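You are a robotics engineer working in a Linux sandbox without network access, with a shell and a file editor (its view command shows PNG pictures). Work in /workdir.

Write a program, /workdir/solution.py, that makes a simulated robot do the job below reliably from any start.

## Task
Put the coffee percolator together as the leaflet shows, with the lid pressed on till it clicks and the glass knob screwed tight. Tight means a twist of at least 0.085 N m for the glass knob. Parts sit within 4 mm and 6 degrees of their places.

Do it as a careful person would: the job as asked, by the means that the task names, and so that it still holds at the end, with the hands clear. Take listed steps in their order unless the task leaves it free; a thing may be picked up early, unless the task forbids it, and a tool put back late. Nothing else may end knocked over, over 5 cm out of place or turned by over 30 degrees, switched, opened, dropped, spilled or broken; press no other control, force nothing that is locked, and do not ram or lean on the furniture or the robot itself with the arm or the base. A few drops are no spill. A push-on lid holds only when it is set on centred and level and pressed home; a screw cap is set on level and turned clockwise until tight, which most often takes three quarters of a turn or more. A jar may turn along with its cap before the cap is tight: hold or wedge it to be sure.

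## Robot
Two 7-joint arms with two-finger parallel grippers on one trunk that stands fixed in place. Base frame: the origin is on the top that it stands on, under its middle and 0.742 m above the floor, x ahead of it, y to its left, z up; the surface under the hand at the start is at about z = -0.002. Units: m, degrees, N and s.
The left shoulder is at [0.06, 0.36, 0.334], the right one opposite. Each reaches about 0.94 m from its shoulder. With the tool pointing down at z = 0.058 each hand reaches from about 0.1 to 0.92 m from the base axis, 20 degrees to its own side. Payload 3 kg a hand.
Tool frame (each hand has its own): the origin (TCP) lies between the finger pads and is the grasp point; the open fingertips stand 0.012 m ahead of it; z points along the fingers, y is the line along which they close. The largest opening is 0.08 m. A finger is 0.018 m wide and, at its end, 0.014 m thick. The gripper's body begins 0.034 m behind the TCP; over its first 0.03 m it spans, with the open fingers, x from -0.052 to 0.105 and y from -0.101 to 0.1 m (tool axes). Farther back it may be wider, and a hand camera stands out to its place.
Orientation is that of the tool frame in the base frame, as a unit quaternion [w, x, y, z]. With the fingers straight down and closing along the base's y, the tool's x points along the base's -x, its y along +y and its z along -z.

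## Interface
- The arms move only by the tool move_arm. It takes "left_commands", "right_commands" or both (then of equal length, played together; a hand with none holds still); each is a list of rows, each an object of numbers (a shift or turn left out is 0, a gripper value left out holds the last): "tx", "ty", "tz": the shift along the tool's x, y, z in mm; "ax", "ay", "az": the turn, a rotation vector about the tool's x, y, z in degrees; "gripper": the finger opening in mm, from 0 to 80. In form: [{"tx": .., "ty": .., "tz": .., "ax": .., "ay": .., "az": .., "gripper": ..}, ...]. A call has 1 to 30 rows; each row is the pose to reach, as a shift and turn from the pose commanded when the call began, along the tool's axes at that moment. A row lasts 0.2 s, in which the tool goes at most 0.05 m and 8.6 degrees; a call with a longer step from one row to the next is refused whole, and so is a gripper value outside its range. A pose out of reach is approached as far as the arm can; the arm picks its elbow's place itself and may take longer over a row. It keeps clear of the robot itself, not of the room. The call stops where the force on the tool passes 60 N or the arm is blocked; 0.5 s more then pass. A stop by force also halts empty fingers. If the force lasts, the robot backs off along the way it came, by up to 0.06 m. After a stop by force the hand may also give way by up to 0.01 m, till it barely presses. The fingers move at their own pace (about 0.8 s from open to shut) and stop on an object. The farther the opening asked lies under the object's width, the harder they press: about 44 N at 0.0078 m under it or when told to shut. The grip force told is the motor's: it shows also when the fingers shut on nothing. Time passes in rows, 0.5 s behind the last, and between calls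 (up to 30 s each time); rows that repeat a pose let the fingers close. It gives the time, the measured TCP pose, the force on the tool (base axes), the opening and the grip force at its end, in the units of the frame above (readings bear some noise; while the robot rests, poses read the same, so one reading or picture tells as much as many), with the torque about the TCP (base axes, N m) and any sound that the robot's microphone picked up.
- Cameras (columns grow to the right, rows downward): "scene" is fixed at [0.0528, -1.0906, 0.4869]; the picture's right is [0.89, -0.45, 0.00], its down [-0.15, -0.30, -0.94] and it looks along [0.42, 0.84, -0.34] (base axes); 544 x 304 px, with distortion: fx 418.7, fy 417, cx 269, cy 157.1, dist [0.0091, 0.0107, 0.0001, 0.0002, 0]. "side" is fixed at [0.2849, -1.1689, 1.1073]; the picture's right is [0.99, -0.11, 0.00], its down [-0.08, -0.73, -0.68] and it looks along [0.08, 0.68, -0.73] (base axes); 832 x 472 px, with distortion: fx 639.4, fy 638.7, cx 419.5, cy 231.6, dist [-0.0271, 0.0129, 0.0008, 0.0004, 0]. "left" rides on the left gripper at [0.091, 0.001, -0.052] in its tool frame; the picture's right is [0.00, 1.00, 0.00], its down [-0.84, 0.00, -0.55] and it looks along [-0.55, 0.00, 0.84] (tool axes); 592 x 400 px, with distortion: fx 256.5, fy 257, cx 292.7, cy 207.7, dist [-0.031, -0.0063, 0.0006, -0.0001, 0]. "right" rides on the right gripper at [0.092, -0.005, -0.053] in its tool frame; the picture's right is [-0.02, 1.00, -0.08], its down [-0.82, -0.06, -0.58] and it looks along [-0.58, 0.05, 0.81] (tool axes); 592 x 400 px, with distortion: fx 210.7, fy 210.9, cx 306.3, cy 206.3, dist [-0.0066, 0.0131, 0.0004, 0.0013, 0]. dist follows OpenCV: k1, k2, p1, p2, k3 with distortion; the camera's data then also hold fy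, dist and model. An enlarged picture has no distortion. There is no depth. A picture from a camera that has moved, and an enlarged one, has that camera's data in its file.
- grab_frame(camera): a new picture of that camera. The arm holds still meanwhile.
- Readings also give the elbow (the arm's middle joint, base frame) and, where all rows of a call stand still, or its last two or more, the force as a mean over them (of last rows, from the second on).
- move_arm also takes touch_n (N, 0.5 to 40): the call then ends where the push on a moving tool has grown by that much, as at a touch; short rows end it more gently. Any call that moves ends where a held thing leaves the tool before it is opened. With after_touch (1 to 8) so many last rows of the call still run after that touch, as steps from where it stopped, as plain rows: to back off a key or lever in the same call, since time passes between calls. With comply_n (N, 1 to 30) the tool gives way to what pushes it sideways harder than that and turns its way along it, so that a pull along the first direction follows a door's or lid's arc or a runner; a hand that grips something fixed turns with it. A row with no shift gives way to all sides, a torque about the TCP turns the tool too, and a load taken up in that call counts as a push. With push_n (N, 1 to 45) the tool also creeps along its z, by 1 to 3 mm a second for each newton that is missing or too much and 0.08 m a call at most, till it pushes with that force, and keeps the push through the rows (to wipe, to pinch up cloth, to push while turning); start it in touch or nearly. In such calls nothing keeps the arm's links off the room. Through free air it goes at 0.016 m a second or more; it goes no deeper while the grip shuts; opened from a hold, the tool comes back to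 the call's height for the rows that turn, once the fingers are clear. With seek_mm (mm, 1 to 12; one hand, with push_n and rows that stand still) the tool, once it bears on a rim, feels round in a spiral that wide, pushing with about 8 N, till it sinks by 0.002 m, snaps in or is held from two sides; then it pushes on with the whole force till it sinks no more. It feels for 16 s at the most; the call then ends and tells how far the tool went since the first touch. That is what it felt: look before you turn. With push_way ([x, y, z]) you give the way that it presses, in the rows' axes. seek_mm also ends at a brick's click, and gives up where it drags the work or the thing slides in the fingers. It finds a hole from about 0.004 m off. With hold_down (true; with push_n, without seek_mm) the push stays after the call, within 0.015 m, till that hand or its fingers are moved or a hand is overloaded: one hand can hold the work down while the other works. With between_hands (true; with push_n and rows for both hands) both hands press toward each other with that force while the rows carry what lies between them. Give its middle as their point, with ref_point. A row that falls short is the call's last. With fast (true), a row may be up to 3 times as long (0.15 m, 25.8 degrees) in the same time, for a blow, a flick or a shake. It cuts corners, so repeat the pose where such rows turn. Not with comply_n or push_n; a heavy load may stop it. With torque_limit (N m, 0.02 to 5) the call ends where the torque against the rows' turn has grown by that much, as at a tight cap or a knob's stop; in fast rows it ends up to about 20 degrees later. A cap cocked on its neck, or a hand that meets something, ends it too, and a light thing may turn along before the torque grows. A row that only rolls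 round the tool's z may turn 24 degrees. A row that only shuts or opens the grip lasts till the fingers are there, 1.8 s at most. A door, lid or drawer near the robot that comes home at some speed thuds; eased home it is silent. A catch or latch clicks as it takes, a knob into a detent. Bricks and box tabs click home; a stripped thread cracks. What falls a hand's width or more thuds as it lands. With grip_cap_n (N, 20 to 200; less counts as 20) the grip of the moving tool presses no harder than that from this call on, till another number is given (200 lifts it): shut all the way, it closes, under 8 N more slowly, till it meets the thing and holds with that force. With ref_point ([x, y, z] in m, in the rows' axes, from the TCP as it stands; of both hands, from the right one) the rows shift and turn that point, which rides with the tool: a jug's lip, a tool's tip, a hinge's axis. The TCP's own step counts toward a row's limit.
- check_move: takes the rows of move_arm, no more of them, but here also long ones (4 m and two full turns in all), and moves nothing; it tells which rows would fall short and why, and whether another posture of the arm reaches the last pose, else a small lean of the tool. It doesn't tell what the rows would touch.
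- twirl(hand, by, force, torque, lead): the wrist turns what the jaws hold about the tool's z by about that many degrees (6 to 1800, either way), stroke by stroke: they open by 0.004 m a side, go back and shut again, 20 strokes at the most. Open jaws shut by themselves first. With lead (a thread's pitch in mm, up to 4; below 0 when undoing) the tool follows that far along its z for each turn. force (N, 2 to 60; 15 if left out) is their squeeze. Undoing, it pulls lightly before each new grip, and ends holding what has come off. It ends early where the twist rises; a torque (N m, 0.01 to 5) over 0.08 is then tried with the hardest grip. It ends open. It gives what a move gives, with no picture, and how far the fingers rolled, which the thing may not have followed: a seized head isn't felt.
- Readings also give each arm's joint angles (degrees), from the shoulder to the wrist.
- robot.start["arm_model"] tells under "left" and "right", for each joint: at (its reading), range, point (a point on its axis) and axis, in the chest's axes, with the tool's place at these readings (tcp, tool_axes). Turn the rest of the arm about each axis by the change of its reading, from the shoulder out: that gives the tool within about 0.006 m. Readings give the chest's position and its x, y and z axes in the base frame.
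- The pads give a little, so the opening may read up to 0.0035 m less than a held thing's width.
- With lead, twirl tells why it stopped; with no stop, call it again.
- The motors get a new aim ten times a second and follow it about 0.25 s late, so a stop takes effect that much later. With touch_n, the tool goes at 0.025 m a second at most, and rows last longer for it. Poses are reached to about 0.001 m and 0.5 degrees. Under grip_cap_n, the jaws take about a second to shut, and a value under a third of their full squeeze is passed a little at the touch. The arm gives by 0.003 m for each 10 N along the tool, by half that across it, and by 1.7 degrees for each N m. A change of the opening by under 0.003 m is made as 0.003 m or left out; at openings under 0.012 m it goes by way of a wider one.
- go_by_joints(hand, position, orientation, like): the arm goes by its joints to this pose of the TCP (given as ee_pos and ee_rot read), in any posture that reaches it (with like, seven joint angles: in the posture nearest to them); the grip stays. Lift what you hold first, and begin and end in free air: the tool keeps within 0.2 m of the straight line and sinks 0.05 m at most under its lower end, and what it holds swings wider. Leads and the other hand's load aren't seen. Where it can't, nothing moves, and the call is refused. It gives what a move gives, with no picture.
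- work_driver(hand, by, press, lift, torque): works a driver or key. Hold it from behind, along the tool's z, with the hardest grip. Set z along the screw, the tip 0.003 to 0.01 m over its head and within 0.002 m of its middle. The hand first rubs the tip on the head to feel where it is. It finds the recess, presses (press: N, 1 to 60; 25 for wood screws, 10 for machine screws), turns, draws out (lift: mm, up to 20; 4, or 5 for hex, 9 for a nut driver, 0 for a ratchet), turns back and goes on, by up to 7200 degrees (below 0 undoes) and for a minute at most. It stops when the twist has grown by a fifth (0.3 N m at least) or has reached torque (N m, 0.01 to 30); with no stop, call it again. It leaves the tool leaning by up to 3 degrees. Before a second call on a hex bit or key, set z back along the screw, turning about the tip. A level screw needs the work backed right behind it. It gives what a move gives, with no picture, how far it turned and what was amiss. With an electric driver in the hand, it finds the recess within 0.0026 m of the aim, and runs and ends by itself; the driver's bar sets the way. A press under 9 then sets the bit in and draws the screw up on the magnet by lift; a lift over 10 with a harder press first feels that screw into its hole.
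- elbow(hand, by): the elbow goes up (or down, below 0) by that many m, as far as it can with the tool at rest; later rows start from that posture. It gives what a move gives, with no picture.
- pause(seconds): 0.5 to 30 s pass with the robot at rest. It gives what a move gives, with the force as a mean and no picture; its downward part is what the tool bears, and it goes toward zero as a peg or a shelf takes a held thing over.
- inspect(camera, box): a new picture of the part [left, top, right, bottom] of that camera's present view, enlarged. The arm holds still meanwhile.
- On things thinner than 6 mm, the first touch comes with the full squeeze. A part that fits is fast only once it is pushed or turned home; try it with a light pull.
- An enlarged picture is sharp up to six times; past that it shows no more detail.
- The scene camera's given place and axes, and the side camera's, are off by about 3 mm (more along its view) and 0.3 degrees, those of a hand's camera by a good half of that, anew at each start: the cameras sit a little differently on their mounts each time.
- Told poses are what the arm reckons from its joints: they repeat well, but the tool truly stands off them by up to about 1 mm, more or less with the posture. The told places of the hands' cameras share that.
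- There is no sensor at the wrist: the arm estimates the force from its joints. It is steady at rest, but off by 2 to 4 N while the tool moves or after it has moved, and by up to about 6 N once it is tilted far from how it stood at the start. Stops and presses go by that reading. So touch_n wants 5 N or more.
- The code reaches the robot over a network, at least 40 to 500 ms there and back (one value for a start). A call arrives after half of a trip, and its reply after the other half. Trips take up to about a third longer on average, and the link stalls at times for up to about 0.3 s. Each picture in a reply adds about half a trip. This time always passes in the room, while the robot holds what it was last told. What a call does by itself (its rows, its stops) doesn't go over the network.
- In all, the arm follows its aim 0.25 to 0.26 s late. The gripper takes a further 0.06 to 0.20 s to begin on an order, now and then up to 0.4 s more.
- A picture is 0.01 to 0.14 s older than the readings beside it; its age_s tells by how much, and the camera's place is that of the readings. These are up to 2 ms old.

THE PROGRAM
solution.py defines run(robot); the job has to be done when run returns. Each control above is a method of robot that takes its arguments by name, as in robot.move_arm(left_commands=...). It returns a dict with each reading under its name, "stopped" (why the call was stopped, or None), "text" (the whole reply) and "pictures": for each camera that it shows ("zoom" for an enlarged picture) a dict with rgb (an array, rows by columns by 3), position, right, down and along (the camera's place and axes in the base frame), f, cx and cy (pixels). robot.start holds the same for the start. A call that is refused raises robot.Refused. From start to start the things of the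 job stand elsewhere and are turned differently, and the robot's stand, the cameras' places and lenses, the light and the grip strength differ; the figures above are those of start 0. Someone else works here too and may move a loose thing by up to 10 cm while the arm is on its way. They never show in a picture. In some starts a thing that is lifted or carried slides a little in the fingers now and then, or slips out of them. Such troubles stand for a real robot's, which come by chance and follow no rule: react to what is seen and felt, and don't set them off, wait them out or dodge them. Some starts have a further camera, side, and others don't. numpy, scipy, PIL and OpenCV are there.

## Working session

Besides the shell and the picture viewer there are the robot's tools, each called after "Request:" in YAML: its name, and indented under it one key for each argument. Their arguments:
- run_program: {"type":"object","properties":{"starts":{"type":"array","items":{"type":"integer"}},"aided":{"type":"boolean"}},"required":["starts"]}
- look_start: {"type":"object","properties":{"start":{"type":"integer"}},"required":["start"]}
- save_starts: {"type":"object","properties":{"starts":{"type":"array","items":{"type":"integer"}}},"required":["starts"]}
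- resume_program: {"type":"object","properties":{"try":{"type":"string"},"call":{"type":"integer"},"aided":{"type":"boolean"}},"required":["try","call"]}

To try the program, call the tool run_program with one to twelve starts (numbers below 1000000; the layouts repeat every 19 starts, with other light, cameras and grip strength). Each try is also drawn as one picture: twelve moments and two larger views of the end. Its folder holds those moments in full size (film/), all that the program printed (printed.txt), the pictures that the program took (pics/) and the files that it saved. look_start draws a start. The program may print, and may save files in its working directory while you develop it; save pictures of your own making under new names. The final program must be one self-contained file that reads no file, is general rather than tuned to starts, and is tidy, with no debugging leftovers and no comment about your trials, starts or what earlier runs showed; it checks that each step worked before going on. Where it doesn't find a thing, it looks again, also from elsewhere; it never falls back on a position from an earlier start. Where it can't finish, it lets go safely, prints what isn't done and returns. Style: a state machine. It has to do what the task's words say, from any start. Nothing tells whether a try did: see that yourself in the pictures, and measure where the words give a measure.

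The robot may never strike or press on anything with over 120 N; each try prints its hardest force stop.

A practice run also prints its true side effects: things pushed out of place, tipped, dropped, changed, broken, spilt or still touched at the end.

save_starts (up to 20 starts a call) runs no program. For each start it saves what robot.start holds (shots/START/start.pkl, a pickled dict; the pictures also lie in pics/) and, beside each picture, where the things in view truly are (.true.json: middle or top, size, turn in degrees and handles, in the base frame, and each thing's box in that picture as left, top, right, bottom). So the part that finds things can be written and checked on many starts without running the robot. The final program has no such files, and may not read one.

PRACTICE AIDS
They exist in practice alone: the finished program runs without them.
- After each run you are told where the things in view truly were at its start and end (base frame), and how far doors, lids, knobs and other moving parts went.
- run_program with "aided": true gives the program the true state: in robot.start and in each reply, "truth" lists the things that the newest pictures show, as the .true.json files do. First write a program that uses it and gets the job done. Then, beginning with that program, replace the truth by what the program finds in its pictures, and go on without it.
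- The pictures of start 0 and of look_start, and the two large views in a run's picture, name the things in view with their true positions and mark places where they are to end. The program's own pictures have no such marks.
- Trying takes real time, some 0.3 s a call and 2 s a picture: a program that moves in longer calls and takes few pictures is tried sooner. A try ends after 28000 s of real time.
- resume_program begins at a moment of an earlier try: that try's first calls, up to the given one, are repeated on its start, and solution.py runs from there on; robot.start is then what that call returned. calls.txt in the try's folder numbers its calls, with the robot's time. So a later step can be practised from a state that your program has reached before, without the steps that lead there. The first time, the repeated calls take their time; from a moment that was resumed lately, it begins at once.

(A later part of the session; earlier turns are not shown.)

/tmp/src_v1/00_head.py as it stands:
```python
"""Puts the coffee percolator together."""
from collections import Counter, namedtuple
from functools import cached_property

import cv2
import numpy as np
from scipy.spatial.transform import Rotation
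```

View /workdir/pics/a.png

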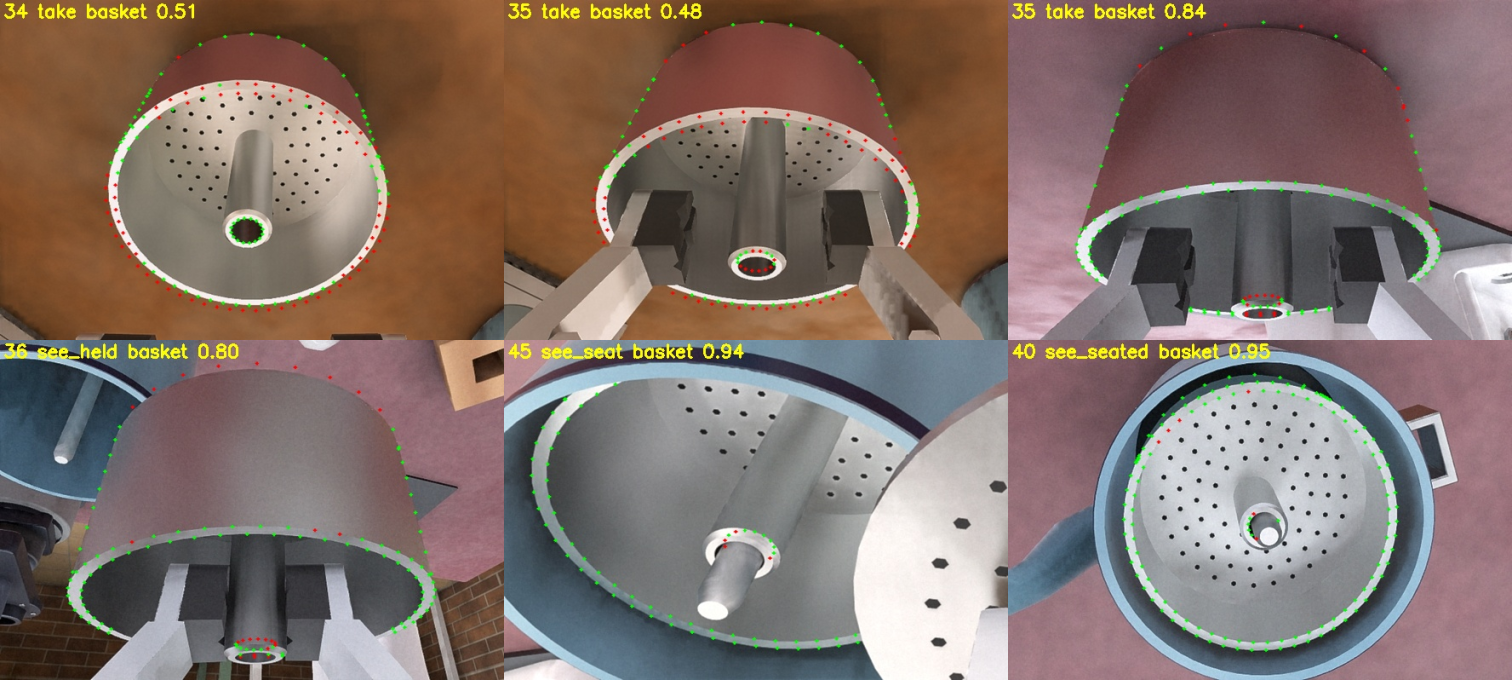

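```bash
cd /workdir && wc -l src/*.py dev/*.py && cat src/00_head.py src/10_kin.py src/20_shapes.py
```

```text
     9 src/00_head.py
   199 src/10_kin.py
   232 src/20_shapes.py
   229 src/30_view.py
   168 src/35_room.py
   363 src/40_motion.py
   152 src/50_eyes.py
   181 src/60_plan.py
   329 src/70_job.py
    52 dev/ba.py
    58 dev/base0.py
    15 dev/cal.py
     7 dev/col.py
    41 dev/dbg.py
    23 dev/det.py
    63 dev/dims.py
     7 dev/f.py
    40 dev/fing.py
    33 dev/lib.py
    32 dev/m_cal.py
    96 dev/m_job.py
    53 dev/m_show.py
    19 dev/m_survey.py
    11 dev/mont.py
    18 dev/parts.py
    29 dev/pl.py
    14 dev/pl2.py
     8 dev/t.py
    23 dev/t1.py
    12 dev/t2.py
    21 dev/t3.py
    15 dev/x_knob.py
    16 dev/x_q.py
  2568 total
"""Puts the coffee percolator together."""
from collections import Counter, namedtuple
from contextlib import contextmanager
from functools import cached_property

import cv2
import numpy as np
from scipy.spatial.transform import Rotation

# ---------------------------------------------------------------- geometry

DOWN = np.diag([-1.0, 1.0, -1.0])      # fingers down, closing along the base's y
UP = np.array([0.0, 0.0, 1.0])


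def turn(axis, degrees):
    return Rotation.from_euler(axis, degrees, degrees=True).as_matrix()


def unit(v):
    v = np.asarray(v, float)
    return v / np.maximum(np.linalg.norm(v, axis=-1, keepdims=True), 1e-12)


def norm(v):
    return float(np.linalg.norm(v))


def wrap(degrees):
    return (degrees + 180.0) % 360.0 - 180.0


def bearing(v):
    return float(np.degrees(np.arctan2(v[1], v[0])))


def angle_between(a, b):
    return float(np.degrees(np.arccos(np.clip(unit(a) @ unit(b), -1, 1))))


def swing(a, b):
    """The shortest rotation that takes direction a to direction b."""
    axis = np.cross(unit(a), unit(b))
    if norm(axis) < 1e-9:
        axis = np.cross(a, [0.3, 0.9, 0.1])
    return Rotation.from_rotvec(unit(axis) * angle_between(a, b), degrees=True).as_matrix()


def pose(R=None, p=(0, 0, 0)):
    T = np.eye(4)
    T[:3, 3] = p
    if R is not None:
        T[:3, :3] = R
    return T


def inverse(T):
    return pose(T[:3, :3].T, -T[:3, :3].T @ T[:3, 3])


def apply(T, points):
    return np.asarray(points, float) @ T[:3, :3].T + T[:3, 3]


def shifted(T, by):
    return pose(T[:3, :3], T[:3, 3] + by)


def spun(T, degrees):
    return T @ pose(turn('z', degrees))


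def backed_off(T, distance):
    return shifted(T, -distance * T[:3, 2])


def level(v):
    return np.asarray(v) * (1, 1, 0)


def tool_axes(heading, pitch=0.0):
    """Tool orientation; with a positive pitch the fingers point toward the heading."""
    return turn('z', heading) @ turn('y', -pitch) @ DOWN


def grid(*axes):
    return np.stack(np.meshgrid(*axes, indexing='ij'), -1).reshape(-1, len(axes)).astype(float)


# ---------------------------------------------------------------- arm kinematics
# The left arm is the mirror image of the right one, so one chain serves both.

SHOULDER = np.array([0.06, -0.36, 0.334])
UPPER_ARM, FOREARM, ELBOW_OFFSET, WRIST_OFFSET, TOOL_LENGTH = 0.316, 0.384, 0.0825, 0.088, 0.207
CHAIN = [(0, 0, 0), (0, 0, -90), (0, UPPER_ARM, 90), (ELBOW_OFFSET, 0, 90),
         (-ELBOW_OFFSET, FOREARM, -90), (0, 0, 90), (WRIST_OFFSET, 0, 90)]
JOINT_SIGN = np.array([1, 1, 1, -1, 1, -1, 1])
JOINT_ZERO = np.array([0, 0, 0, 0, 0, 180, 180])
MIRROR = np.diag([1.0, -1.0, 1.0, 1.0])

# Balls (frame, x, y, z, radius) that cover the links; frame 7 is the tool.
LINK_BALLS = np.array(
    [(1, 0, 0, 0.07, 0.06), (1, 0, 0, -0.07, 0.06),
     (1, 0, -0.12, 0, 0.06), (1, 0, -0.17, 0, 0.06), (2, 0, 0, -0.09, 0.06),
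     (3, 0, 0, 0.055, 0.058), (3, 0, 0, -0.055, 0.058), (3, 0, 0, 0, 0.058),
     (3, -0.08, 0.06, 0, 0.058), (3, -0.08, 0.11, 0, 0.06), (4, 0, 0, -0.22, 0.06),
     (4, 0, 0.04, -0.17, 0.05), (4, 0, 0.075, -0.12, 0.035), (4, 0, 0.085, -0.07, 0.035),
     (4, 0, 0.07, 0, 0.06), (5, 0, 0, 0, 0.052), (5, 0.045, 0, 0, 0.05),
     (5, 0.085, -0.01, 0, 0.05), (5, 0.085, 0.04, 0, 0.052), (6, 0, 0, 0.07, 0.047)]
    + [(7, 0, y, -0.118, 0.026) for y in (-0.07, -0.04, 0.04, 0.07)]
    + [(7, 0, y, -0.088, 0.028) for y in np.linspace(-0.078, 0.078, 6)]
    + [(7, 0, y, -0.053, 0.021) for y in np.linspace(-0.085, 0.085, 9)]
    + [(7, 0.088, 0, -0.056, 0.024), (7, 0.055, 0, -0.08, 0.018), (7, -0.036, 0, -0.058, 0.023)])
UPPER_BALLS, WRIST_BALLS = slice(0, 5), slice(13, None)


def balls_along(a, b, radius, count):
    return np.column_stack([np.linspace(a, b, count), np.full(count, radius)])


PEDESTAL_BALLS = np.vstack([balls_along((0.06, -0.36, 0.05), (0.06, -0.36, 0.33), 0.062, 9),
                            balls_along((0.05, -0.36, 0.02), (-0.03, -0.36, 0.02), 0.085, 3)])
TRUNK_BALLS = np.vstack([balls_along((0, 0, 0.015), (0, 0, 0.035), 0.06, 2),
                         balls_along((-0.01, 0, 0.12), (-0.16, 0, 0.83), 0.03, 20),
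                         balls_along((-0.18, 0, 0.9), (-0.12, 0, 0.92), 0.1, 2)]
                        + [balls_along((0.056, y, 0.095), (-0.085, y, 0.095), 0.021, 6) for y in (-0.015, 0.015)])


def link_step(i, theta):
    """Transforms of link i for an array of joint angles in radians."""
    a, d, alpha = CHAIN[i]
    ca, sa = np.cos(np.radians(alpha)), np.sin(np.radians(alpha))
    c, s = np.cos(theta), np.sin(theta)
    T = np.zeros((len(theta), 4, 4))
    T[:, 0, 0], T[:, 0, 1], T[:, 0, 3] = c, -s, a
    T[:, 1, 0], T[:, 1, 1], T[:, 1, 2], T[:, 1, 3] = s * ca, c * ca, -sa, -d * sa
    T[:, 2, 0], T[:, 2, 1], T[:, 2, 2], T[:, 2, 3] = s * sa, c * sa, ca, d * ca
    T[:, 3, 3] = 1
    return T


class Chain:
    """Forward and inverse kinematics of one arm, for many postures at once."""

    def __init__(self, side, ranges):
        self.flip = MIRROR if side == 'left' else np.eye(4)
        self.low, self.high = np.array(ranges, float).T
        self.shoulder = apply(self.flip, SHOULDER)
        self.pedestal = PEDESTAL_BALLS @ self.flip

    def frames(self, joints):
        theta = np.radians(np.atleast_2d(joints) * JOINT_SIGN + JOINT_ZERO)
        T, frames = pose(p=SHOULDER), []
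        for i in range(7):
            T = T @ link_step(i, theta[:, i])
            frames.append(T)
        frames.append(T @ pose(p=(0, 0, TOOL_LENGTH)))
        return self.flip @ np.stack(frames, 1) @ self.flip

    def tool(self, joints):
        return self.frames(joints)[0, 7]

    def balls(self, frames):
        """Centres of the link balls; the links themselves are not mirrored."""
        local = LINK_BALLS[:, 1:4].copy()
        index = LINK_BALLS[:, 0].astype(int)
        local[np.isin(index, (1, 3, 5)), 1] *= self.flip[1, 1]
        F = frames[:, index]
        return np.einsum('nbij,bj->nbi', F[..., :3, :3], local) + F[..., :3, 3]

    def margin(self, joints):
        """How many degrees the nearest joint is from its end."""
        return np.minimum(joints - self.low, self.high - joints).min(-1)

    def postures(self, T, last=None):
        """All postures that reach a tool pose, for given angles of the last joint."""
        if last is None:
            last = np.arange(self.low[6] + 2, self.high[6], 4.0)
        goal = pose(p=-SHOULDER) @ self.flip @ T @ self.flip @ pose(p=(0, 0, -TOOL_LENGTH))
        t7 = np.radians(np.tile(last, 4) + JOINT_ZERO[6])
        wrist_branch = np.repeat([1, 1, -1, -1], len(last))
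        shoulder_branch = np.repeat([1, -1, 1, -1], len(last))
        F6 = goal @ np.linalg.inv(link_step(6, t7))
        s6 = -np.einsum('nji,nj->ni', F6[:, :3, :3], F6[:, :3, 3])
        upper, fore = np.hypot(UPPER_ARM, ELBOW_OFFSET), np.hypot(FOREARM, ELBOW_OFFSET)
        bend = np.arctan2(ELBOW_OFFSET, UPPER_ARM) + np.arctan2(ELBOW_OFFSET, FOREARM)
        with np.errstate(invalid='ignore'):
            t4 = -bend - np.arccos(((s6 ** 2).sum(1) - upper ** 2 - fore ** 2) / (2 * upper * fore))
            across = ELBOW_OFFSET * (1 - np.cos(t4)) - UPPER_ARM * np.sin(t4)
            along = ELBOW_OFFSET * np.sin(t4) - UPPER_ARM * np.cos(t4) - FOREARM
            t6 = np.arctan2(s6[:, 0], s6[:, 1]) + wrist_branch * np.arccos(along / np.hypot(s6[:, 0], s6[:, 1]))
        t5 = np.arctan2(s6[:, 2] * across, (s6[:, 0] * np.cos(t6) - s6[:, 1] * np.sin(t6)) * across)
        lower = (link_step(3, t4) @ link_step(4, t5) @ link_step(5, t6))[:, :3, :3]
        R = F6[:, :3, :3] @ lower.transpose(0, 2, 1)
        t2 = shoulder_branch * np.arccos(np.clip(R[:, 2, 2], -1, 1))
        t1 = np.arctan2(shoulder_branch * R[:, 1, 2], shoulder_branch * R[:, 0, 2])
        t3 = np.arctan2(shoulder_branch * R[:, 2, 1], -shoulder_branch * R[:, 2, 0])
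        joints = (np.degrees(np.stack([t1, t2, t3, t4, t5, t6, t7], 1)) - JOINT_ZERO) * JOINT_SIGN
        joints = joints[np.isfinite(joints).all(1)]
        middle = (self.low + self.high) / 2
        joints = middle + wrap(joints - middle)
        return joints[self.margin(joints) > 0]

    def nearest(self, T, joints):
        """The posture at a tool pose that is most like the one given, or that one if there is none."""
        return min(self.postures(T), key=lambda found: norm(found - joints), default=joints)


# ---------------------------------------------------------------- shapes
# Measures are given in mm. The parts share one size factor, which is measured on the pot.

MM = 0.001


def circle(radius, z, count=None):
    """Points and tangents of a round edge about the z axis."""
    a = np.linspace(0, 2 * np.pi, count or int(16 + radius), endpoint=False)
    return np.column_stack([radius * MM * np.cos(a), radius * MM * np.sin(a), np.full(len(a), z * MM),
                            -np.sin(a), np.cos(a), 0 * a])


def line(a, b, count=6):
    """Points and tangents of a straight edge."""
    share = (np.arange(count)[:, None] + 0.5) / count
    step = np.subtract(b, a)
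    return np.hstack([(a + share * step) * MM, np.tile(unit(step), (count, 1))])


def slab(start, step, low, high):
    """The stretch of each ray start + t * step that lies between two bounds."""
    step = np.where(np.abs(step) < 1e-9, 1e-9, step)
    a, b = (low - start) / step, (high - start) / step
    return np.minimum(a, b), np.maximum(a, b)


def outside(beyond):
    """The distance from a solid, given how far a point lies beyond each of its square faces."""
    return np.linalg.norm(np.maximum(beyond, 0), axis=1) + np.minimum(beyond.max(1), 0)


class Cone:
    """A cut cone or cylinder with a bore, upright between two heights or between two points."""

    def __init__(self, a, b, r0, r1=None, bore=0.0, outlined=True):
        a, b = (np.array(end if np.ndim(end) else (0, 0, end), float) for end in (a, b))
        self.T = pose(swing(UP, b - a), a * MM)
        self.length, self.r0, self.r1 = norm(b - a) * MM, r0 * MM, (r0 if r1 is None else r1) * MM
        self.slope = (self.r1 - self.r0) / self.length
        self.bore, self.outlined = bore * MM, outlined
        self.corners = apply(self.T, np.vstack([circle(r0, 0, 16), circle(self.r1 / MM, self.length / MM, 16)])[:, :3])

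    def hides(self, points, eye, skin=0.3 * MM):
        start = apply(inverse(self.T), points)
        step = apply(inverse(self.T), eye) - start
        enter, leave = slab(start[:, 2], step[:, 2], skin, self.length - skin)
        enter, leave = np.maximum(enter, 0), np.minimum(leave, 1)
        r, dr = self.r0 - skin * np.hypot(1, self.slope) + self.slope * start[:, 2], self.slope * step[:, 2]
        a = (step[:, :2] ** 2).sum(1) - dr ** 2 + 1e-15
        b = (start[:, :2] * step[:, :2]).sum(1) - r * dr
        c = (start[:, :2] ** 2).sum(1) - r ** 2
        root = np.sqrt(np.maximum(b * b - a * c, 0))
        t = np.clip([enter, leave, (-b - root) / a, (-b + root) / a], enter, leave)
        radius = np.hypot(start[:, 0] + t * step[:, 0], start[:, 1] + t * step[:, 1])
        return (enter < leave) & ((radius < r + t * dr + 1e-6) & (radius > self.bore + skin * (self.bore > 0))).any(0)

    def distance(self, points):
        x, y, z = apply(inverse(self.T), points).T
        radius = np.hypot(x, y)
        wall = (radius - self.r0 - self.slope * z) / np.hypot(1, self.slope)
        beyond = np.array([np.maximum(radius - max(self.r0, self.r1), self.bore - radius),
                           np.maximum(-z, z - self.length)])
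        return np.maximum(wall, outside(beyond.T))

    def outline(self, eye):
        x, y, z = apply(inverse(self.T), eye)
        cosine = (self.r0 + self.slope * z) / max(np.hypot(x, y), 1e-9)
        if not self.outlined or abs(cosine) > 0.9:
            return []
        edges = []
        for a in np.arctan2(y, x) + np.arccos(cosine) * np.array([-1, 1]):
            out = np.array([np.cos(a), np.sin(a), 0])
            ends = apply(self.T, [out * self.r0, out * self.r1 + UP * self.length]) / MM
            edges.append(line(*ends, int(np.clip(self.length / (5 * MM), 3, 20))))
        return edges


class Box:
    """A box, with its edges rounded by a radius."""

    def __init__(self, low, high, rounding=0.0, outlined=True):
        self.low, self.high = np.minimum(low, high) * MM, np.maximum(low, high) * MM
        self.rounding, self.outlined = rounding * MM, outlined
        self.corners = grid(*zip(self.low, self.high))

    def hides(self, points, eye):
        skin = 0.3 * MM + 0.3 * self.rounding
        enter, leave = slab(points, eye - points, self.low + skin, self.high - skin)
        return np.maximum(enter.max(1), 0) < np.minimum(leave.min(1), 1)

    def distance(self, points):
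        return outside(np.maximum(self.low - points, points - self.high))

    def outline(self, eye):
        if not self.outlined:
            return []
        middle, half = (self.low + self.high) / 2, (self.high - self.low) / 2 - self.rounding
        edges = []
        for out in grid(*[(-1, 0, 1)] * 3):
            if np.abs(out).sum() != 2:
                continue
            along, at = 1 - np.abs(out), middle + out * half
            if self.rounding:
                normal = unit(np.cross(along, eye - at))
                normal *= np.sign(normal @ out)
                if (normal * out).min() < 0:
                    continue
                at = at + normal * self.rounding
            count = int(np.clip(half @ along / (2 * MM), 3, 16))
            edges.append(line((at - along * half) / MM, (at + along * half) / MM, count))
        return edges


class Shape:
    """Solids, further edges, the colour that tells the thing and the least share of it in a view.

    The first solid is the one that shows best. Ridges are soft edges that show only in the outline.
    """

    def __init__(self, solids, edges=(), colour=None, share=0.6, ridges=()):
        self.solids, self.edges, self.ridges = solids, list(edges), ridges
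        self.colour, self.share = colour, share
        self.corners = np.vstack([solid.corners for solid in solids])
        self.middle = solids[0].corners.mean(0)
        self.radius = np.ptp(solids[0].corners[:, 1]) / 2
        self.length = np.ptp(self.corners, axis=0).max()
        self.slack = 100 * 0.5 * MM / self.length      # how far its size may seem off in a picture, in percent

    def hides(self, points, eye):
        return np.any([solid.hides(points, eye) for solid in self.solids], axis=0)


class Body:
    """A shape at a pose and a size."""

    def __init__(self, shape, T, size=1.0):
        self.shape, self.T, self.size = shape, T, size

    def at(self, T):
        return Body(self.shape, T, self.size)

    def moved(self, by):
        return self.at(shifted(self.T, by))

    def carried(self, by):
        return self.at(by @ self.T)

    def turned(self, degrees):
        return self.at(pose(turn('z', degrees), self.middle()) @ shifted(self.T, -self.middle()))

    def place(self, points):
        return apply(self.T, np.asarray(points) * self.size)

    def local(self, points):
        return apply(inverse(self.T), points) / self.size

    def corners(self):
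        return self.place(self.shape.corners)

    def middle(self):
        return self.place(self.shape.middle)

    def hides(self, points, eye):
        return self.shape.hides(self.local(points), self.local(eye))

    def distance(self, points):
        points = self.local(points)
        return self.size * np.min([solid.distance(points) for solid in self.shape.solids], axis=0)

    def edges(self, eye):
        eye = self.local(eye)
        outline = [edge for solid in self.shape.solids for edge in solid.outline(eye)]
        outline += [ridge[~self.shape.hides(ridge[:, :3], 2 * ridge[:, :3] - eye)] for ridge in self.shape.ridges]
        return np.vstack(self.shape.edges + outline)


SOCKET_X, SOCKET_TOP = 57.1, 114.5
TANG_X, TANG_END, HANDLE_ARM, HANDLE_TOP = -39.0, 57.0, 87.0, 101.0

SHAPES = {
    'pot': Shape([Cone(0, 140, 50, bore=47), Cone(0, 4, 50, outlined=False),
                  Box((50, -11.9, 87.3), (63.9, 11.9, SOCKET_TOP)),
                  Cone((-49, 0, 59.8), (-69, 0, 78.8), 10.7, 10), Cone((-68.5, 0, 80), (-75.2, 0, 111), 9.7, 7.4),
                  Cone((-76, 0, 114.9), (-94, 0, 132), 7.2, 5.9)],
                 [circle(46.9, 140), circle(50.1, 140), circle(50.3, 136), circle(50, 0, 24)]
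                 + [line((x, -8, SOCKET_TOP), (x, 8, SOCKET_TOP)) for x in (53.4, 60.9)]
                 + [line((54, y, SOCKET_TOP), (60, y, SOCKET_TOP), 3) for y in (-8.7, 8.7)], 'any'),
    'stem': Shape([Cone(0, 3, 28, outlined=False), Cone(3, 12, 28, 4.5), Cone(12, 143, 4),
                   Cone(143, 146, 4, 2.6, outlined=False), Cone(62, 63.6, 7.5, outlined=False)],
                  [circle(28.1, 3.2), circle(7.5, 63.7, 16), circle(2.6, 146, 16)], 'pale', 0.45),
    'spring': Shape([Cone(0.5, 17.5, 6.8), Cone(0, 18, 4, outlined=False)], [], 'brass', 0.35, [circle(6.7, 0.7), circle(6.7, 17.3)]),
    'basket': Shape([Cone(2, 44, 42, bore=39.4), Cone(0, 3, 40, outlined=False),
                     Cone(3, 51.2, 7, bore=4.6, outlined=False)],
                    [circle(42, 44), circle(39.4, 44), circle(42, 2, 30), circle(4.6, 51.2, 16)], 'pale', 0.45),
    'spreader': Shape([Cone(0, 2.6, 42, bore=7.8, outlined=False), Cone(2.6, 15, 12, bore=7.8, outlined=False)],
                      [circle(42.1, 2.6), circle(7.8, 15.1), circle(12, 15.1, 12)], 'pale'),
    'lid': Shape([Cone(0, 7, 46.2, bore=42, outlined=False), Cone(7, 9, 52, bore=42, outlined=False),
                  Cone(9, 19, 52, 18, bore=13.5, outlined=False), Cone(19, 32, 18, bore=13.5, outlined=False)],
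                 [circle(52.15, 9), circle(18, 33), circle(13.5, 32), circle(18, 19, 20), circle(44.5, 0, 30)],
                 'any'),
    'knob': Shape([Cone(8, 22, 18.1, 17), Cone(0, 8, 13), Cone(22, 30, 17, 12.5), Cone(30, 34, 12.5, 3)],
                  [circle(18.1, 8), circle(12.5, 0.3, 16)], 'pale',
                  ridges=[circle(17, 22), circle(12.5, 30), circle(3, 34, 8)]),
    'handle': Shape([Box((-10.6, -9.8, 0), (10.6, 9.8, HANDLE_TOP), 3.5),
                     Box((TANG_X - 3, -8.8, HANDLE_ARM), (-7, 8.8, HANDLE_TOP), 3.5),
                     Box((TANG_X - 3, -8, TANG_END), (TANG_X + 3, 8, HANDLE_ARM))], [], 'black', 0.5),
    'block': Shape([Box((-35, -30, 0), (35, 30, 34))], [], 'wood'),
    'leaflet': Shape([Box((0, -240, 0), (180, 240, 330))]),
}
CLOSED_POT = Shape(SHAPES['pot'].solids + [Cone(140, 142, 52, outlined=False), Cone(142, 152, 52, 18, outlined=False)],
                   SHAPES['pot'].edges + [circle(52.15, 142, 120)], 'any')
LEAFLET_LEAN = 29.0
MOUNTS = Body(Shape([Cone(0, 150, 62)] + [Cone((55, y, 0), (55, y, 400), 72) for y in (-360, 360)]
                    + [Box((-100, y - 95, -10), (160, y + 95, 12)) for y in (-360, 360)]), pose())


def gripper_shape(opening):
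    """The fingers and the palm, in the tool frame."""
    solids, edges = [Box((-22, -102, -60), (22, 102, -33), outlined=False)], []
    for way in (-1, 1):
        def at(x, y, z):
            return np.array([x, way * (opening / MM / 2 + y), z])
        solids += [Box(at(-9.5, -0.3, -7), at(9.5, 15.5, 12.7), outlined=False),
                   Box(at(-10.5, 8, -16), at(10.5, 22, -6), outlined=False),
                   Box(at(-11.5, 11, -35), at(11.5, 27, -15), outlined=False)]
        edges += [line(at(8.8, 9.4, -4.5), at(8.8, 9.4, 8), 12), line(at(8.8, 14.3, -3), at(8.8, 14.3, 8)),
                  line(at(8.8, 2, -5.1), at(8.8, 8, -5.1)), line(at(-8.8, 0.5, -5.1), at(-8.8, 6, -5.2)),
                  line(at(7.2, 1.5, 11.2), at(7.2, 12.5, 11.45), 10)]
    return Shape(solids, edges)
```

```bash
cd /workdir && cat src/30_view.py src/35_room.py
```

```text
# ---------------------------------------------------------------- pictures

EDGE_DIRECTIONS = 12


def camera_pose(picture):
    axes = np.column_stack([picture['right'], picture['down'], picture['along']])
    return pose(Rotation.from_matrix(axes).as_matrix(), picture['position'])


def ramp(value, zero, one):
    return np.clip((value - zero) / (one - zero), 0, 1)


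class View:
    """A picture from a hand's camera, with its geometry."""

    def __init__(self, picture, hand, tool):
        self.rgb = picture['rgb']
        self.height, self.width = self.rgb.shape[:2]
        self.f, self.centre = picture['f'], np.array([picture['cx'], picture['cy']])
        self.tool = tool
        self.gripper = Body(gripper_shape(hand.opening), tool)
        self.T = tool @ hand.mount
        self.eye = self.T[:3, 3]
        self.smaller = {}

    def project(self, points):
        local = (np.asarray(points, float) - self.eye) @ self.T[:3, :3]
        return self.f * local[..., :2] / np.maximum(local[..., 2:], 1e-3) + self.centre

    def pixel_size(self, points):
        return np.maximum((np.asarray(points) - self.eye) @ self.T[:3, 2], 1e-3) / self.f

    def onto_plane(self, pixels, point, normal=UP):
        """Where the rays of these pixels meet a plane."""
        rays = (np.asarray(pixels) - self.centre) / self.f @ self.T[:3, :2].T + self.T[:3, 2]
        return self.eye + rays * ((point - self.eye) @ normal / (rays @ normal))[..., None]

    def frames(self, pixels, border=3):
        return ((pixels > border) & (pixels < (self.width - border - 1, self.height - border - 1))).all(-1)

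    def shows(self, points, others=()):
        points = np.atleast_2d(points)
        shown = self.frames(self.project(points))
        for body in (self.gripper, *others):
            shown &= ~body.hides(points, self.eye)
        return shown

    @cached_property
    def smooth(self):
        return cv2.GaussianBlur(self.rgb.astype(np.float32), (0, 0), 0.9)

    @cached_property
    def colours(self):
        """Maps of how well each pixel fits each colour, judged against the table's reddish top."""
        r, g, b = np.moveaxis(np.log(self.smooth + 6), -1, 0)
        green, blue = g - r, b - g
        reddish = (green < -0.14) & (blue > -0.75)
        if reddish.mean() < 0.03:
            reddish = green < np.percentile(green, 10) + 0.01
        r0, g0, green0, blue0 = (np.median(channel[reddish]) for channel in (r, g, green, blue))
        green0 = min(green0, -0.16)
        unred = ramp(green, 0.75 * green0, 0.45 * green0)
        teal = ramp(green, 0.1, 0.2)
        yellow = (green - green0) - (blue - blue0)
        brass = ramp(yellow, 0.25, 0.55) * ramp(blue, -0.35, -0.6) * ramp(green, -0.7, -0.5)
        brass = np.maximum(brass, ramp(g, 5.1, 5.3) * ramp(blue, -0.2, -0.3) * ramp(green, -0.2, -0.12))
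        black = np.maximum(ramp(r - r0, -0.6, -0.95), unred * ramp(r - r0, -0.05, -0.35)) * (1 - teal) * (1 - brass)
        pale = unred * (1 - teal) * (1 - brass) * ramp(g - g0, 0.0, 0.25)
        wood = ramp(g - g0, 0.12, 0.3) * ramp(blue, -0.14, -0.24)
        table = (1 - unred) * (1 - wood * ramp(green - green0, 0.05, 0.12)) * (1 - black)
        table *= ramp(np.hypot(green - green0, blue - blue0), 0.3, 0.15)
        return dict(any=unred, brass=brass, wood=wood, black=black, pale=pale, table=table)

    def patches(self, colour, radius):
        """The middles of patches of a colour that are about so many pixels in radius, plainest first."""
        factor = int(np.clip(radius / 3, 1, 8))
        small, sigma = self.reduced(colour, factor), 0.6 * radius / factor
        plain = cv2.GaussianBlur(small, (0, 0), sigma) - 0.9 * cv2.GaussianBlur(small, (0, 0), 2 * sigma)
        peaks = (plain > 0.13) & (plain == cv2.dilate(plain, np.ones((2 * int(1.5 * sigma) + 3,) * 2)))
        return (np.argwhere(peaks)[np.argsort(-plain[peaks]), ::-1] + 0.5) * factor - 0.5

    def fill_coil(self, near):
        """Paints the spring's coils over with one colour, so that only its outline is left."""
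        gap = int(np.clip(3 * MM / self.pixel_size(near), 3, 31)) | 1
        brass = cv2.morphologyEx((self.colours['brass'] > 0.3).astype(np.uint8), cv2.MORPH_OPEN, np.ones((3, 3)))
        count, labels, stats, middles = cv2.connectedComponentsWithStats(
            cv2.morphologyEx(brass, cv2.MORPH_CLOSE, np.ones((gap, gap))))
        areas = stats[:, cv2.CC_STAT_AREA] * (self.pixel_size(near) / MM) ** 2
        coils = [label for label in range(1, count) if 60 < areas[label] < 600]
        if coils:
            coil = min(coils, key=lambda label: norm(middles[label] - self.project(near)))
            rgb = self.rgb.copy()
            cv2.fillConvexPoly(rgb, cv2.convexHull(np.argwhere(labels == coil)[:, ::-1]), (255, 235, 0))
            self.rgb, self.smaller = rgb, {}
            del self.smooth, self.colours

    def reduced(self, name, factor):
        """A colour map, or the maps of edges by direction, at a coarser grain."""
        if (name, factor) not in self.smaller:
            source = self.smooth if name == 'edges' else self.colours[name].astype(np.float32)
            source = source[:self.height // factor * factor, :self.width // factor * factor]
            small = cv2.resize(source, None, fx=1 / factor, fy=1 / factor, interpolation=cv2.INTER_AREA)
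            self.smaller[name, factor] = edge_maps(small) if name == 'edges' else small
        return self.smaller[name, factor]

    def edges_of(self, body, others=()):
        """The body's edges that show: points in its own frame, their pixels and their normals."""
        edges = body.edges(self.eye)
        points = body.place(edges[:, :3])
        pixels = self.project(points)
        tangents = self.project(body.place(edges[:, :3] + 0.1 * MM * edges[:, 3:])) - pixels
        shown = np.linalg.norm(tangents, axis=1) * self.pixel_size(points) > 0.015 * MM
        shown &= self.frames(pixels) if body.shape is self.gripper.shape else self.shows(points, (body, *others))
        return edges[shown, :3], pixels[shown], unit(tangents[shown, ::-1] * (1, -1))

    def nearest_edges(self, pixels, normals, reach):
        """For each point, how far along its normal the picture has an edge, and how plain that is."""
        steps = np.arange(-np.ceil(reach) - 1, np.ceil(reach) + 1.1, 0.5)
        lines = pixels[:, None] + steps[:, None] * normals[:, None]
        sideways = (normals[:, ::-1] * (1.5, -1.5))[:, None]
        profile = sum(cv2.remap(self.smooth, (lines + k * sideways).astype(np.float32), None, cv2.INTER_CUBIC,
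                                borderMode=cv2.BORDER_REPLICATE) for k in (-1, 0, 1)) / 3
        slope = np.linalg.norm(profile[:, 2:] - profile[:, :-2], axis=-1)
        before, here, after = slope[:, :-2], slope[:, 1:-1], slope[:, 2:]
        plain = ramp(here, 3, 10) * here / (here + 12)
        merit = plain * (here >= before) * (here > after) * np.exp(-(steps[2:-2] / reach) ** 2)
        best = np.arange(len(pixels)), merit.argmax(1)
        between = (after[best] - before[best]) / np.maximum(4 * here[best] - 2 * before[best] - 2 * after[best], 1e-6)
        return steps[2:-2][best[1]] + 0.5 * np.clip(between, -1, 1), plain[best] * (merit[best] > 0)

    def cover(self, body, factor, ring=3):
        """Samples of the coarse pixels that the body covers, and of those around it."""
        hulls = [(self.project(body.place(solid.corners)) + 0.5) / factor - 0.5 for solid in body.shape.solids]
        hulls = [np.clip(hull, -300, 900) for hull in hulls]
        low = np.floor(np.vstack(hulls).min(0)) - ring - 3
        mask = np.zeros((np.vstack(hulls).max(0) - low + ring + 4).astype(int)[::-1], np.uint8)
        for hull in hulls:
            cv2.fillConvexPoly(mask, cv2.convexHull(np.round(hull - low).astype(np.int32)), 1)
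        away = cv2.distanceTransform(1 - mask, cv2.DIST_L2, 3)
        samples = [np.argwhere(region)[:, ::-1] + low for region in (mask > 0, (away > 1.5) & (away < ring + 1.5))]
        return [pixels[np.linspace(0, len(pixels) - 1, 70).astype(int)] for pixels in samples]


def edge_maps(image):
    """For each direction, how near each pixel is to an edge that runs across that direction."""
    gx, gy = (cv2.Sobel(image, cv2.CV_32F, *order) / 8 for order in ((1, 0), (0, 1)))
    xx, xy, yy = (gx * gx).sum(-1), (gx * gy).sum(-1), (gy * gy).sum(-1)
    power = np.sqrt(xx + yy) + 1e-3
    plain = ramp(power, 3, 12) * (power / cv2.dilate(power, np.ones((3, 3)))) ** 2
    maps = []
    for a in np.arange(EDGE_DIRECTIONS) * np.pi / EDGE_DIRECTIONS:
        c, s = float(np.cos(a)), float(np.sin(a))
        sharp = plain * ((xx * c * c + 2 * xy * c * s + yy * s * s) / power ** 2) ** 4
        maps.append(0.35 * sharp + 0.65 * cv2.GaussianBlur(cv2.dilate(sharp, np.ones((3, 3))), (0, 0), 0.7))
    return np.stack(maps)


def shifted_mean(maps, layers, pixels, reach):
    """The mean of a map over some pixels, for every shift of them up to the reach."""
    total = np.zeros((2 * reach + 1, 2 * reach + 1))
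    height, width = maps.shape[1:]
    for layer, (x, y) in zip(layers, np.round(pixels).astype(int) - reach):
        x0, y0, x1, y1 = max(x, 0), max(y, 0), min(x + 2 * reach + 1, width), min(y + 2 * reach + 1, height)
        if x0 < x1 and y0 < y1:
            total[y0 - y:y1 - y, x0 - x:x1 - x] += maps[layer, y0:y1, x0:x1]
    return total / max(len(pixels), 1)


def match(view, body, reach, grain=1.0 * MM, others=(), normal=UP, by_colour=True):
    """Slides the body in a plane to where edges and colour agree best: (score up to 1, body)."""
    middle = body.middle()
    factor = int(np.clip(round(grain / view.pixel_size(middle)), 1, 8))
    _, pixels, normals = view.edges_of(body, others)
    if len(pixels) < 12:
        return 0.0, body
    span = int(np.ceil(reach / (factor * view.pixel_size(middle))))
    layers = np.round(np.arctan2(normals[:, 1], normals[:, 0]) / np.pi * EDGE_DIRECTIONS).astype(int) % EDGE_DIRECTIONS
    score = shifted_mean(view.reduced('edges', factor), layers, (pixels + 0.5) / factor - 0.5, span)
    if by_colour and body.shape.colour:
        colour = view.reduced(body.shape.colour, factor)[None]
        inside, around = (shifted_mean(colour, [0] * len(at), at, span) for at in view.cover(body, factor))
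        score = score * (0.25 + 0.75 * np.clip(np.minimum(inside / body.shape.share, 1) - 0.7 * around, 0, 1))
    row, column = np.unravel_index(score.argmax(), score.shape)
    moved = view.onto_plane(view.project(middle) + factor * (np.array([column, row]) - span), middle, normal)
    return float(score.max()), body.moved(moved - middle)


def fit(views, body, play, expected=None, others=(), about=None, reach=1.5):
    """Fits the body's edges to the pictures: (share of its edges that agree, body).

    play tells how far it may be from the expected pose: three shifts (mm) and three turns (degrees)
    along the axes of the pose `about`, and a change of size (percent). Edges are sought up to reach (mm).
    """
    expected = expected or body
    about = pose(p=expected.T[:3, 3]) if about is None else about
    play = np.array(play, float) * [MM, MM, MM, 1, 1, 1, 0.01]
    free = np.flatnonzero(play)

    def varied(x):
        change = pose(Rotation.from_rotvec(x[3:6], degrees=True).as_matrix(), x[:3])
        return Body(body.shape, about @ change @ inverse(about) @ expected.T, expected.size * (1 + x[6]))

    change = inverse(about) @ body.T @ inverse(expected.T) @ about
    x = np.r_[change[:3, 3], Rotation.from_matrix(change[:3, :3]).as_rotvec(degrees=True), body.size / expected.size - 1]
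    agreeing = 0.0
    for reach in np.geomspace(reach, 0.5, 7 + int(reach)):
        body = varied(x)
        nudged = [varied(x + 0.01 * play * (np.arange(7) == i)) for i in free]
        stiffness, pull, agree = np.eye(len(free)), -x[free] / play[free], []
        for view in views:
            points, pixels, normals = view.edges_of(body, others)
            if len(points) < 8:
                continue
            grain = view.pixel_size(body.place(points))
            span = max(reach * MM / np.median(grain), 2.0)
            offset, plain = view.nearest_edges(pixels, normals, span)
            slopes = np.column_stack([((view.project(b.place(points)) - pixels) * normals).sum(1) for b in nudged]) / 0.01
            weight = plain / (1 + (offset / (0.65 * span)) ** 2) ** 2
            weight = weight * min(1, 30 / len(points)) / (0.3 ** 2 + (0.12 * MM / grain) ** 2)
            stiffness += slopes.T @ (slopes * weight[:, None])
            pull += slopes.T @ (offset * weight)
            agree += list((plain > 0.15) & (np.abs(offset) < np.maximum(0.45 * MM / grain, 1.3)))
        x[free] += np.linalg.solve(stiffness, pull) * play[free]
        agreeing = float(np.mean(agree)) if agree else 0.0
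    return agreeing, varied(x)


# ---------------------------------------------------------------- the room and what is in it

# The parts in the leaflet's order. In mm: the width in the fingers, the least height of the fingertips on the
# part, and the heights of its foot in the pot: when seated, when it meets its guide and when it is clear.
Part = namedtuple('Part', 'width tips seat entry clear guide')
PARTS = {
    'stem': Part(8, 122, 4, 11, 158, 'pot'),
    'spring': Part(13.4, 2, 67.6, 150, 165, 'stem'),
    'basket': Part(14, 32, 85.6, 150, 165, 'stem'),
    'spreader': Part(24, 4.2, 129.6, 137.6, 165, 'basket'),
    'lid': Part(36, 20.5, 133, 140, 165, 'pot'),
    'knob': Part(35.5, 10, 158, 166, 182, 'lid'),
    'handle': Part(18, 83, SOCKET_TOP - HANDLE_ARM, SOCKET_TOP - TANG_END, 100, 'pot'),
}
ROUND = ('stem', 'spring', 'basket', 'spreader', 'lid', 'knob')
THREAD = 6.0                           # how much higher the knob sits before it is screwed in

# How a part may lie after a fall: its tilt and its spin about its own axis.
FALLEN = {'stem': [(99.7, 0)], 'spring': [(90, 0)], 'knob': [(90, 0)],
          'handle': [(90, 90), (90, -90), (90, 0), (61, 180)]}

CELL = 0.005
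CELLS = grid(np.arange(-0.05, 0.75, CELL), np.arange(-0.9, 0.9, CELL)).reshape(160, 360, 2)


def best(scored):
    return max(scored, key=lambda entry: entry[0], default=(0.0, None))


def best_few(scored, count):
    return [body for _, body in sorted(scored, key=lambda entry: -entry[0])[:count]]


class Room:
    """The table and the things on it, as far as they have been seen."""

    WALL = 0.78

    def __init__(self):
        self.table, self.size = -0.005, 0.965      # first guesses, until the pot is measured
        self.unseen_height = 0.3                   # all below counts as filled until the table has been seen
        self.bare = np.ones(CELLS.shape[:2], np.float32)
        self.things = {}
        self.seated = []

    @property
    def pot(self):
        return self.things['pot']

    def shape(self, name):
        return CLOSED_POT if name == 'pot' and 'lid' in self.seated else SHAPES[name]

    def others(self, *names):
        return [body for name, body in self.things.items() if name not in names]

    def put(self, name, body):
        """Notes where a thing is; the seated parts go with the pot."""
        self.things[name] = Body(self.shape(name), body.T, self.size)
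        for part in self.seated:
            self.things[part] = self.seat(part)

    @contextmanager
    def supposing(self, name, body):
        """For a while, a thing is elsewhere or, with no body, gone."""
        known, self.things = self.things, {other: self.things[other] for other in self.things if other != name}
        if body:
            self.put(name, body)
        try:
            yield
        finally:
            self.things = known

    def seat(self, name, height=None):
        """The part in its place in the pot, or at another height over that place."""
        foot = (SOCKET_X - TANG_X if name == 'handle' else 0, 0, PARTS[name].seat if height is None else height)
        return Body(SHAPES[name], pose(self.pot.T[:3, :3], self.pot.place(np.array(foot) * MM)), self.size)

    def sits(self, name, body, proud=0.0):
        """True if the body is in the part's seat, or up to so many mm over it."""
        x, y, z = self.seat(name).local(body.T[:3, 3]) / MM
        return np.hypot(x, y) < 4 and -4 < z < 3.5 + proud and angle_between(body.T[:3, 2], UP) < 4.5

    def distance(self, points, skip=()):
        """How far points are from the wall, the table and the things; skipping a thing skips the table."""
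        flat = points.reshape(-1, 3)
        gap = self.WALL - flat[:, 0]
        if not skip:
            gap = np.minimum(gap, flat[:, 2] - self.table - self.unseen_height)
        for body in self.others(*skip):
            corners = body.corners()
            near = ((flat > corners.min(0) - 0.13) & (flat < corners.max(0) + 0.13)).all(1)
            if near.any():
                gap[near] = np.minimum(gap[near], body.distance(flat[near]))
        return gap.reshape(points.shape[:-1])

    def bare_share(self, point, radius):
        """The share of bare table top around a point."""
        near = ((CELLS - point[:2]) ** 2).sum(-1) < radius ** 2
        return float(self.bare[near].sum() * CELL ** 2 / (np.pi * radius ** 2))

    def map_table(self, views):
        """Notes where the top is bare, and finds the leaflet as a long straight gap in it."""
        points = np.column_stack([CELLS.reshape(-1, 2), np.full(self.bare.size, self.table)])
        self.bare[:] = 0
        for view in views:
            pixels = view.project(points).astype(np.float32).reshape(CELLS.shape)
            seen = cv2.remap(view.colours['table'].astype(np.float32), pixels, None, cv2.INTER_LINEAR)
            self.bare = np.maximum(self.bare, seen)
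        found = []
        for yaw in np.arange(-40, 41, 2):
            x, y = (grid(*[np.arange(-54, 55) * CELL] * 2) @ turn('z', yaw)[:2, :2]).T.reshape(2, 109, 109)
            under = (x > 0) & (x < 0.04) & (np.abs(y) < 0.21)
            around = (np.abs(x) < 0.04) & (np.abs(y) < 0.25) & ~under
            score = cv2.filter2D(self.bare, -1, around / around.sum() - under / under.sum())
            found.append((score.max(), (CELLS.reshape(-1, 2)[score.argmax()], yaw)))
        score, (foot, yaw) = best(found)
        if score > 0.5:
            self.things['leaflet'] = Body(SHAPES['leaflet'], pose(turn('ZY', (yaw, LEAFLET_LEAN)), (*foot, self.table)))

    def resting(self, name, yaw=0.0, tilt=0.0, spin=0.0):
        """A thing as it rests on the table."""
        body = Body(self.shape(name), pose(turn('ZYZ', (yaw, tilt, spin))), self.size)
        return body.moved(UP * (self.table - body.corners()[:, 2].min()))

    def standing(self, name):
        yaws = [0] if name in ROUND else range(0, 180 if name == 'block' else 360, 45 if name == 'pot' else 15)
        return [self.resting(name, yaw) for yaw in yaws]

    def lying(self, name):
        return [self.resting(name, yaw, *way) for way in FALLEN.get(name, ()) for yaw in range(0, 360, 10)]

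    def perched(self, name, heights):
        """Poses of a part that leans on something, with its foot so many mm over the table."""
        leans = [(0, 0)] + [(yaw, tilt) for tilt in (13, 27, 42) for yaw in range(0, 360, 40)]
        return [Body(SHAPES[name], pose(turn('ZYZ', (yaw, tilt, -yaw)) @ self.pot.T[:3, :3],
                                        UP * (self.table + height * MM * self.size)), self.size)
                for height in heights for yaw, tilt in leans]

    def search(self, name, views, stances, loose=False, avoid=()):
        """The place where the views show a thing best, in one of some stances: (score up to 1, body).

        Loose stances are mere guesses of its height and lean. Places to avoid have been ruled out before.
        """
        shape, covers = self.shape(name), self.others(name, *(('pot', *self.seated) if loose or name == 'pot' else ()))
        reach, grain = min(0.35 * shape.length, 0.04), np.clip(shape.radius / 6, 1 * MM, 2.5 * MM)
        middle = np.mean([body.middle() for body in stances], axis=0)
        guesses = []
        for view in views:
            pixels = view.patches(shape.colour, shape.radius / view.pixel_size(view.onto_plane(view.centre, middle)))
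            places = view.onto_plane(pixels, middle)
            pixels = [pixel for pixel, place in list(zip(pixels, places))[:20]
                      if view.shows(place, covers + [MOUNTS])[0] and self.bare_share(place, 0.1) > 0.25]
            for pixel in pixels[:5]:
                starts = [body.moved(view.onto_plane(pixel, body.middle()) - body.middle()) for body in stances]
                rough = best_few((match(view, body, reach, grain) for body in starts), 3 + len(starts) // 30)
                guesses += [match(view, body, reach / 3, grain) for body in rough]
        guesses = [(score, body) for score, body in guesses if all(norm(body.middle() - at) > 0.025 for at in avoid)]
        return best(self.confirm(name, views, body, loose) for body in best_few(guesses, 8 + len(stances) // 20))

    def confirm(self, name, views, body, loose):
        """Settles a guess against all the views that show its place."""
        others = self.others(name, *(self.seated if name == 'pot' else ()))
        views = [view for view in views if view.shows(body.corners(), [MOUNTS] + others * (not loose)).mean() > 0.6]
        _, body = fit(views, body, (8, 8, 8, 8, 8, 10, 0) if loose else (8, 8, 1, 0, 0, 10, 0), others=others, reach=4)
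        scores = [match(view, body, 2 * MM, 1.5 * MM, others)[0] for view in views]
        return sum(scores) / (len(scores) + 0.15), body
```

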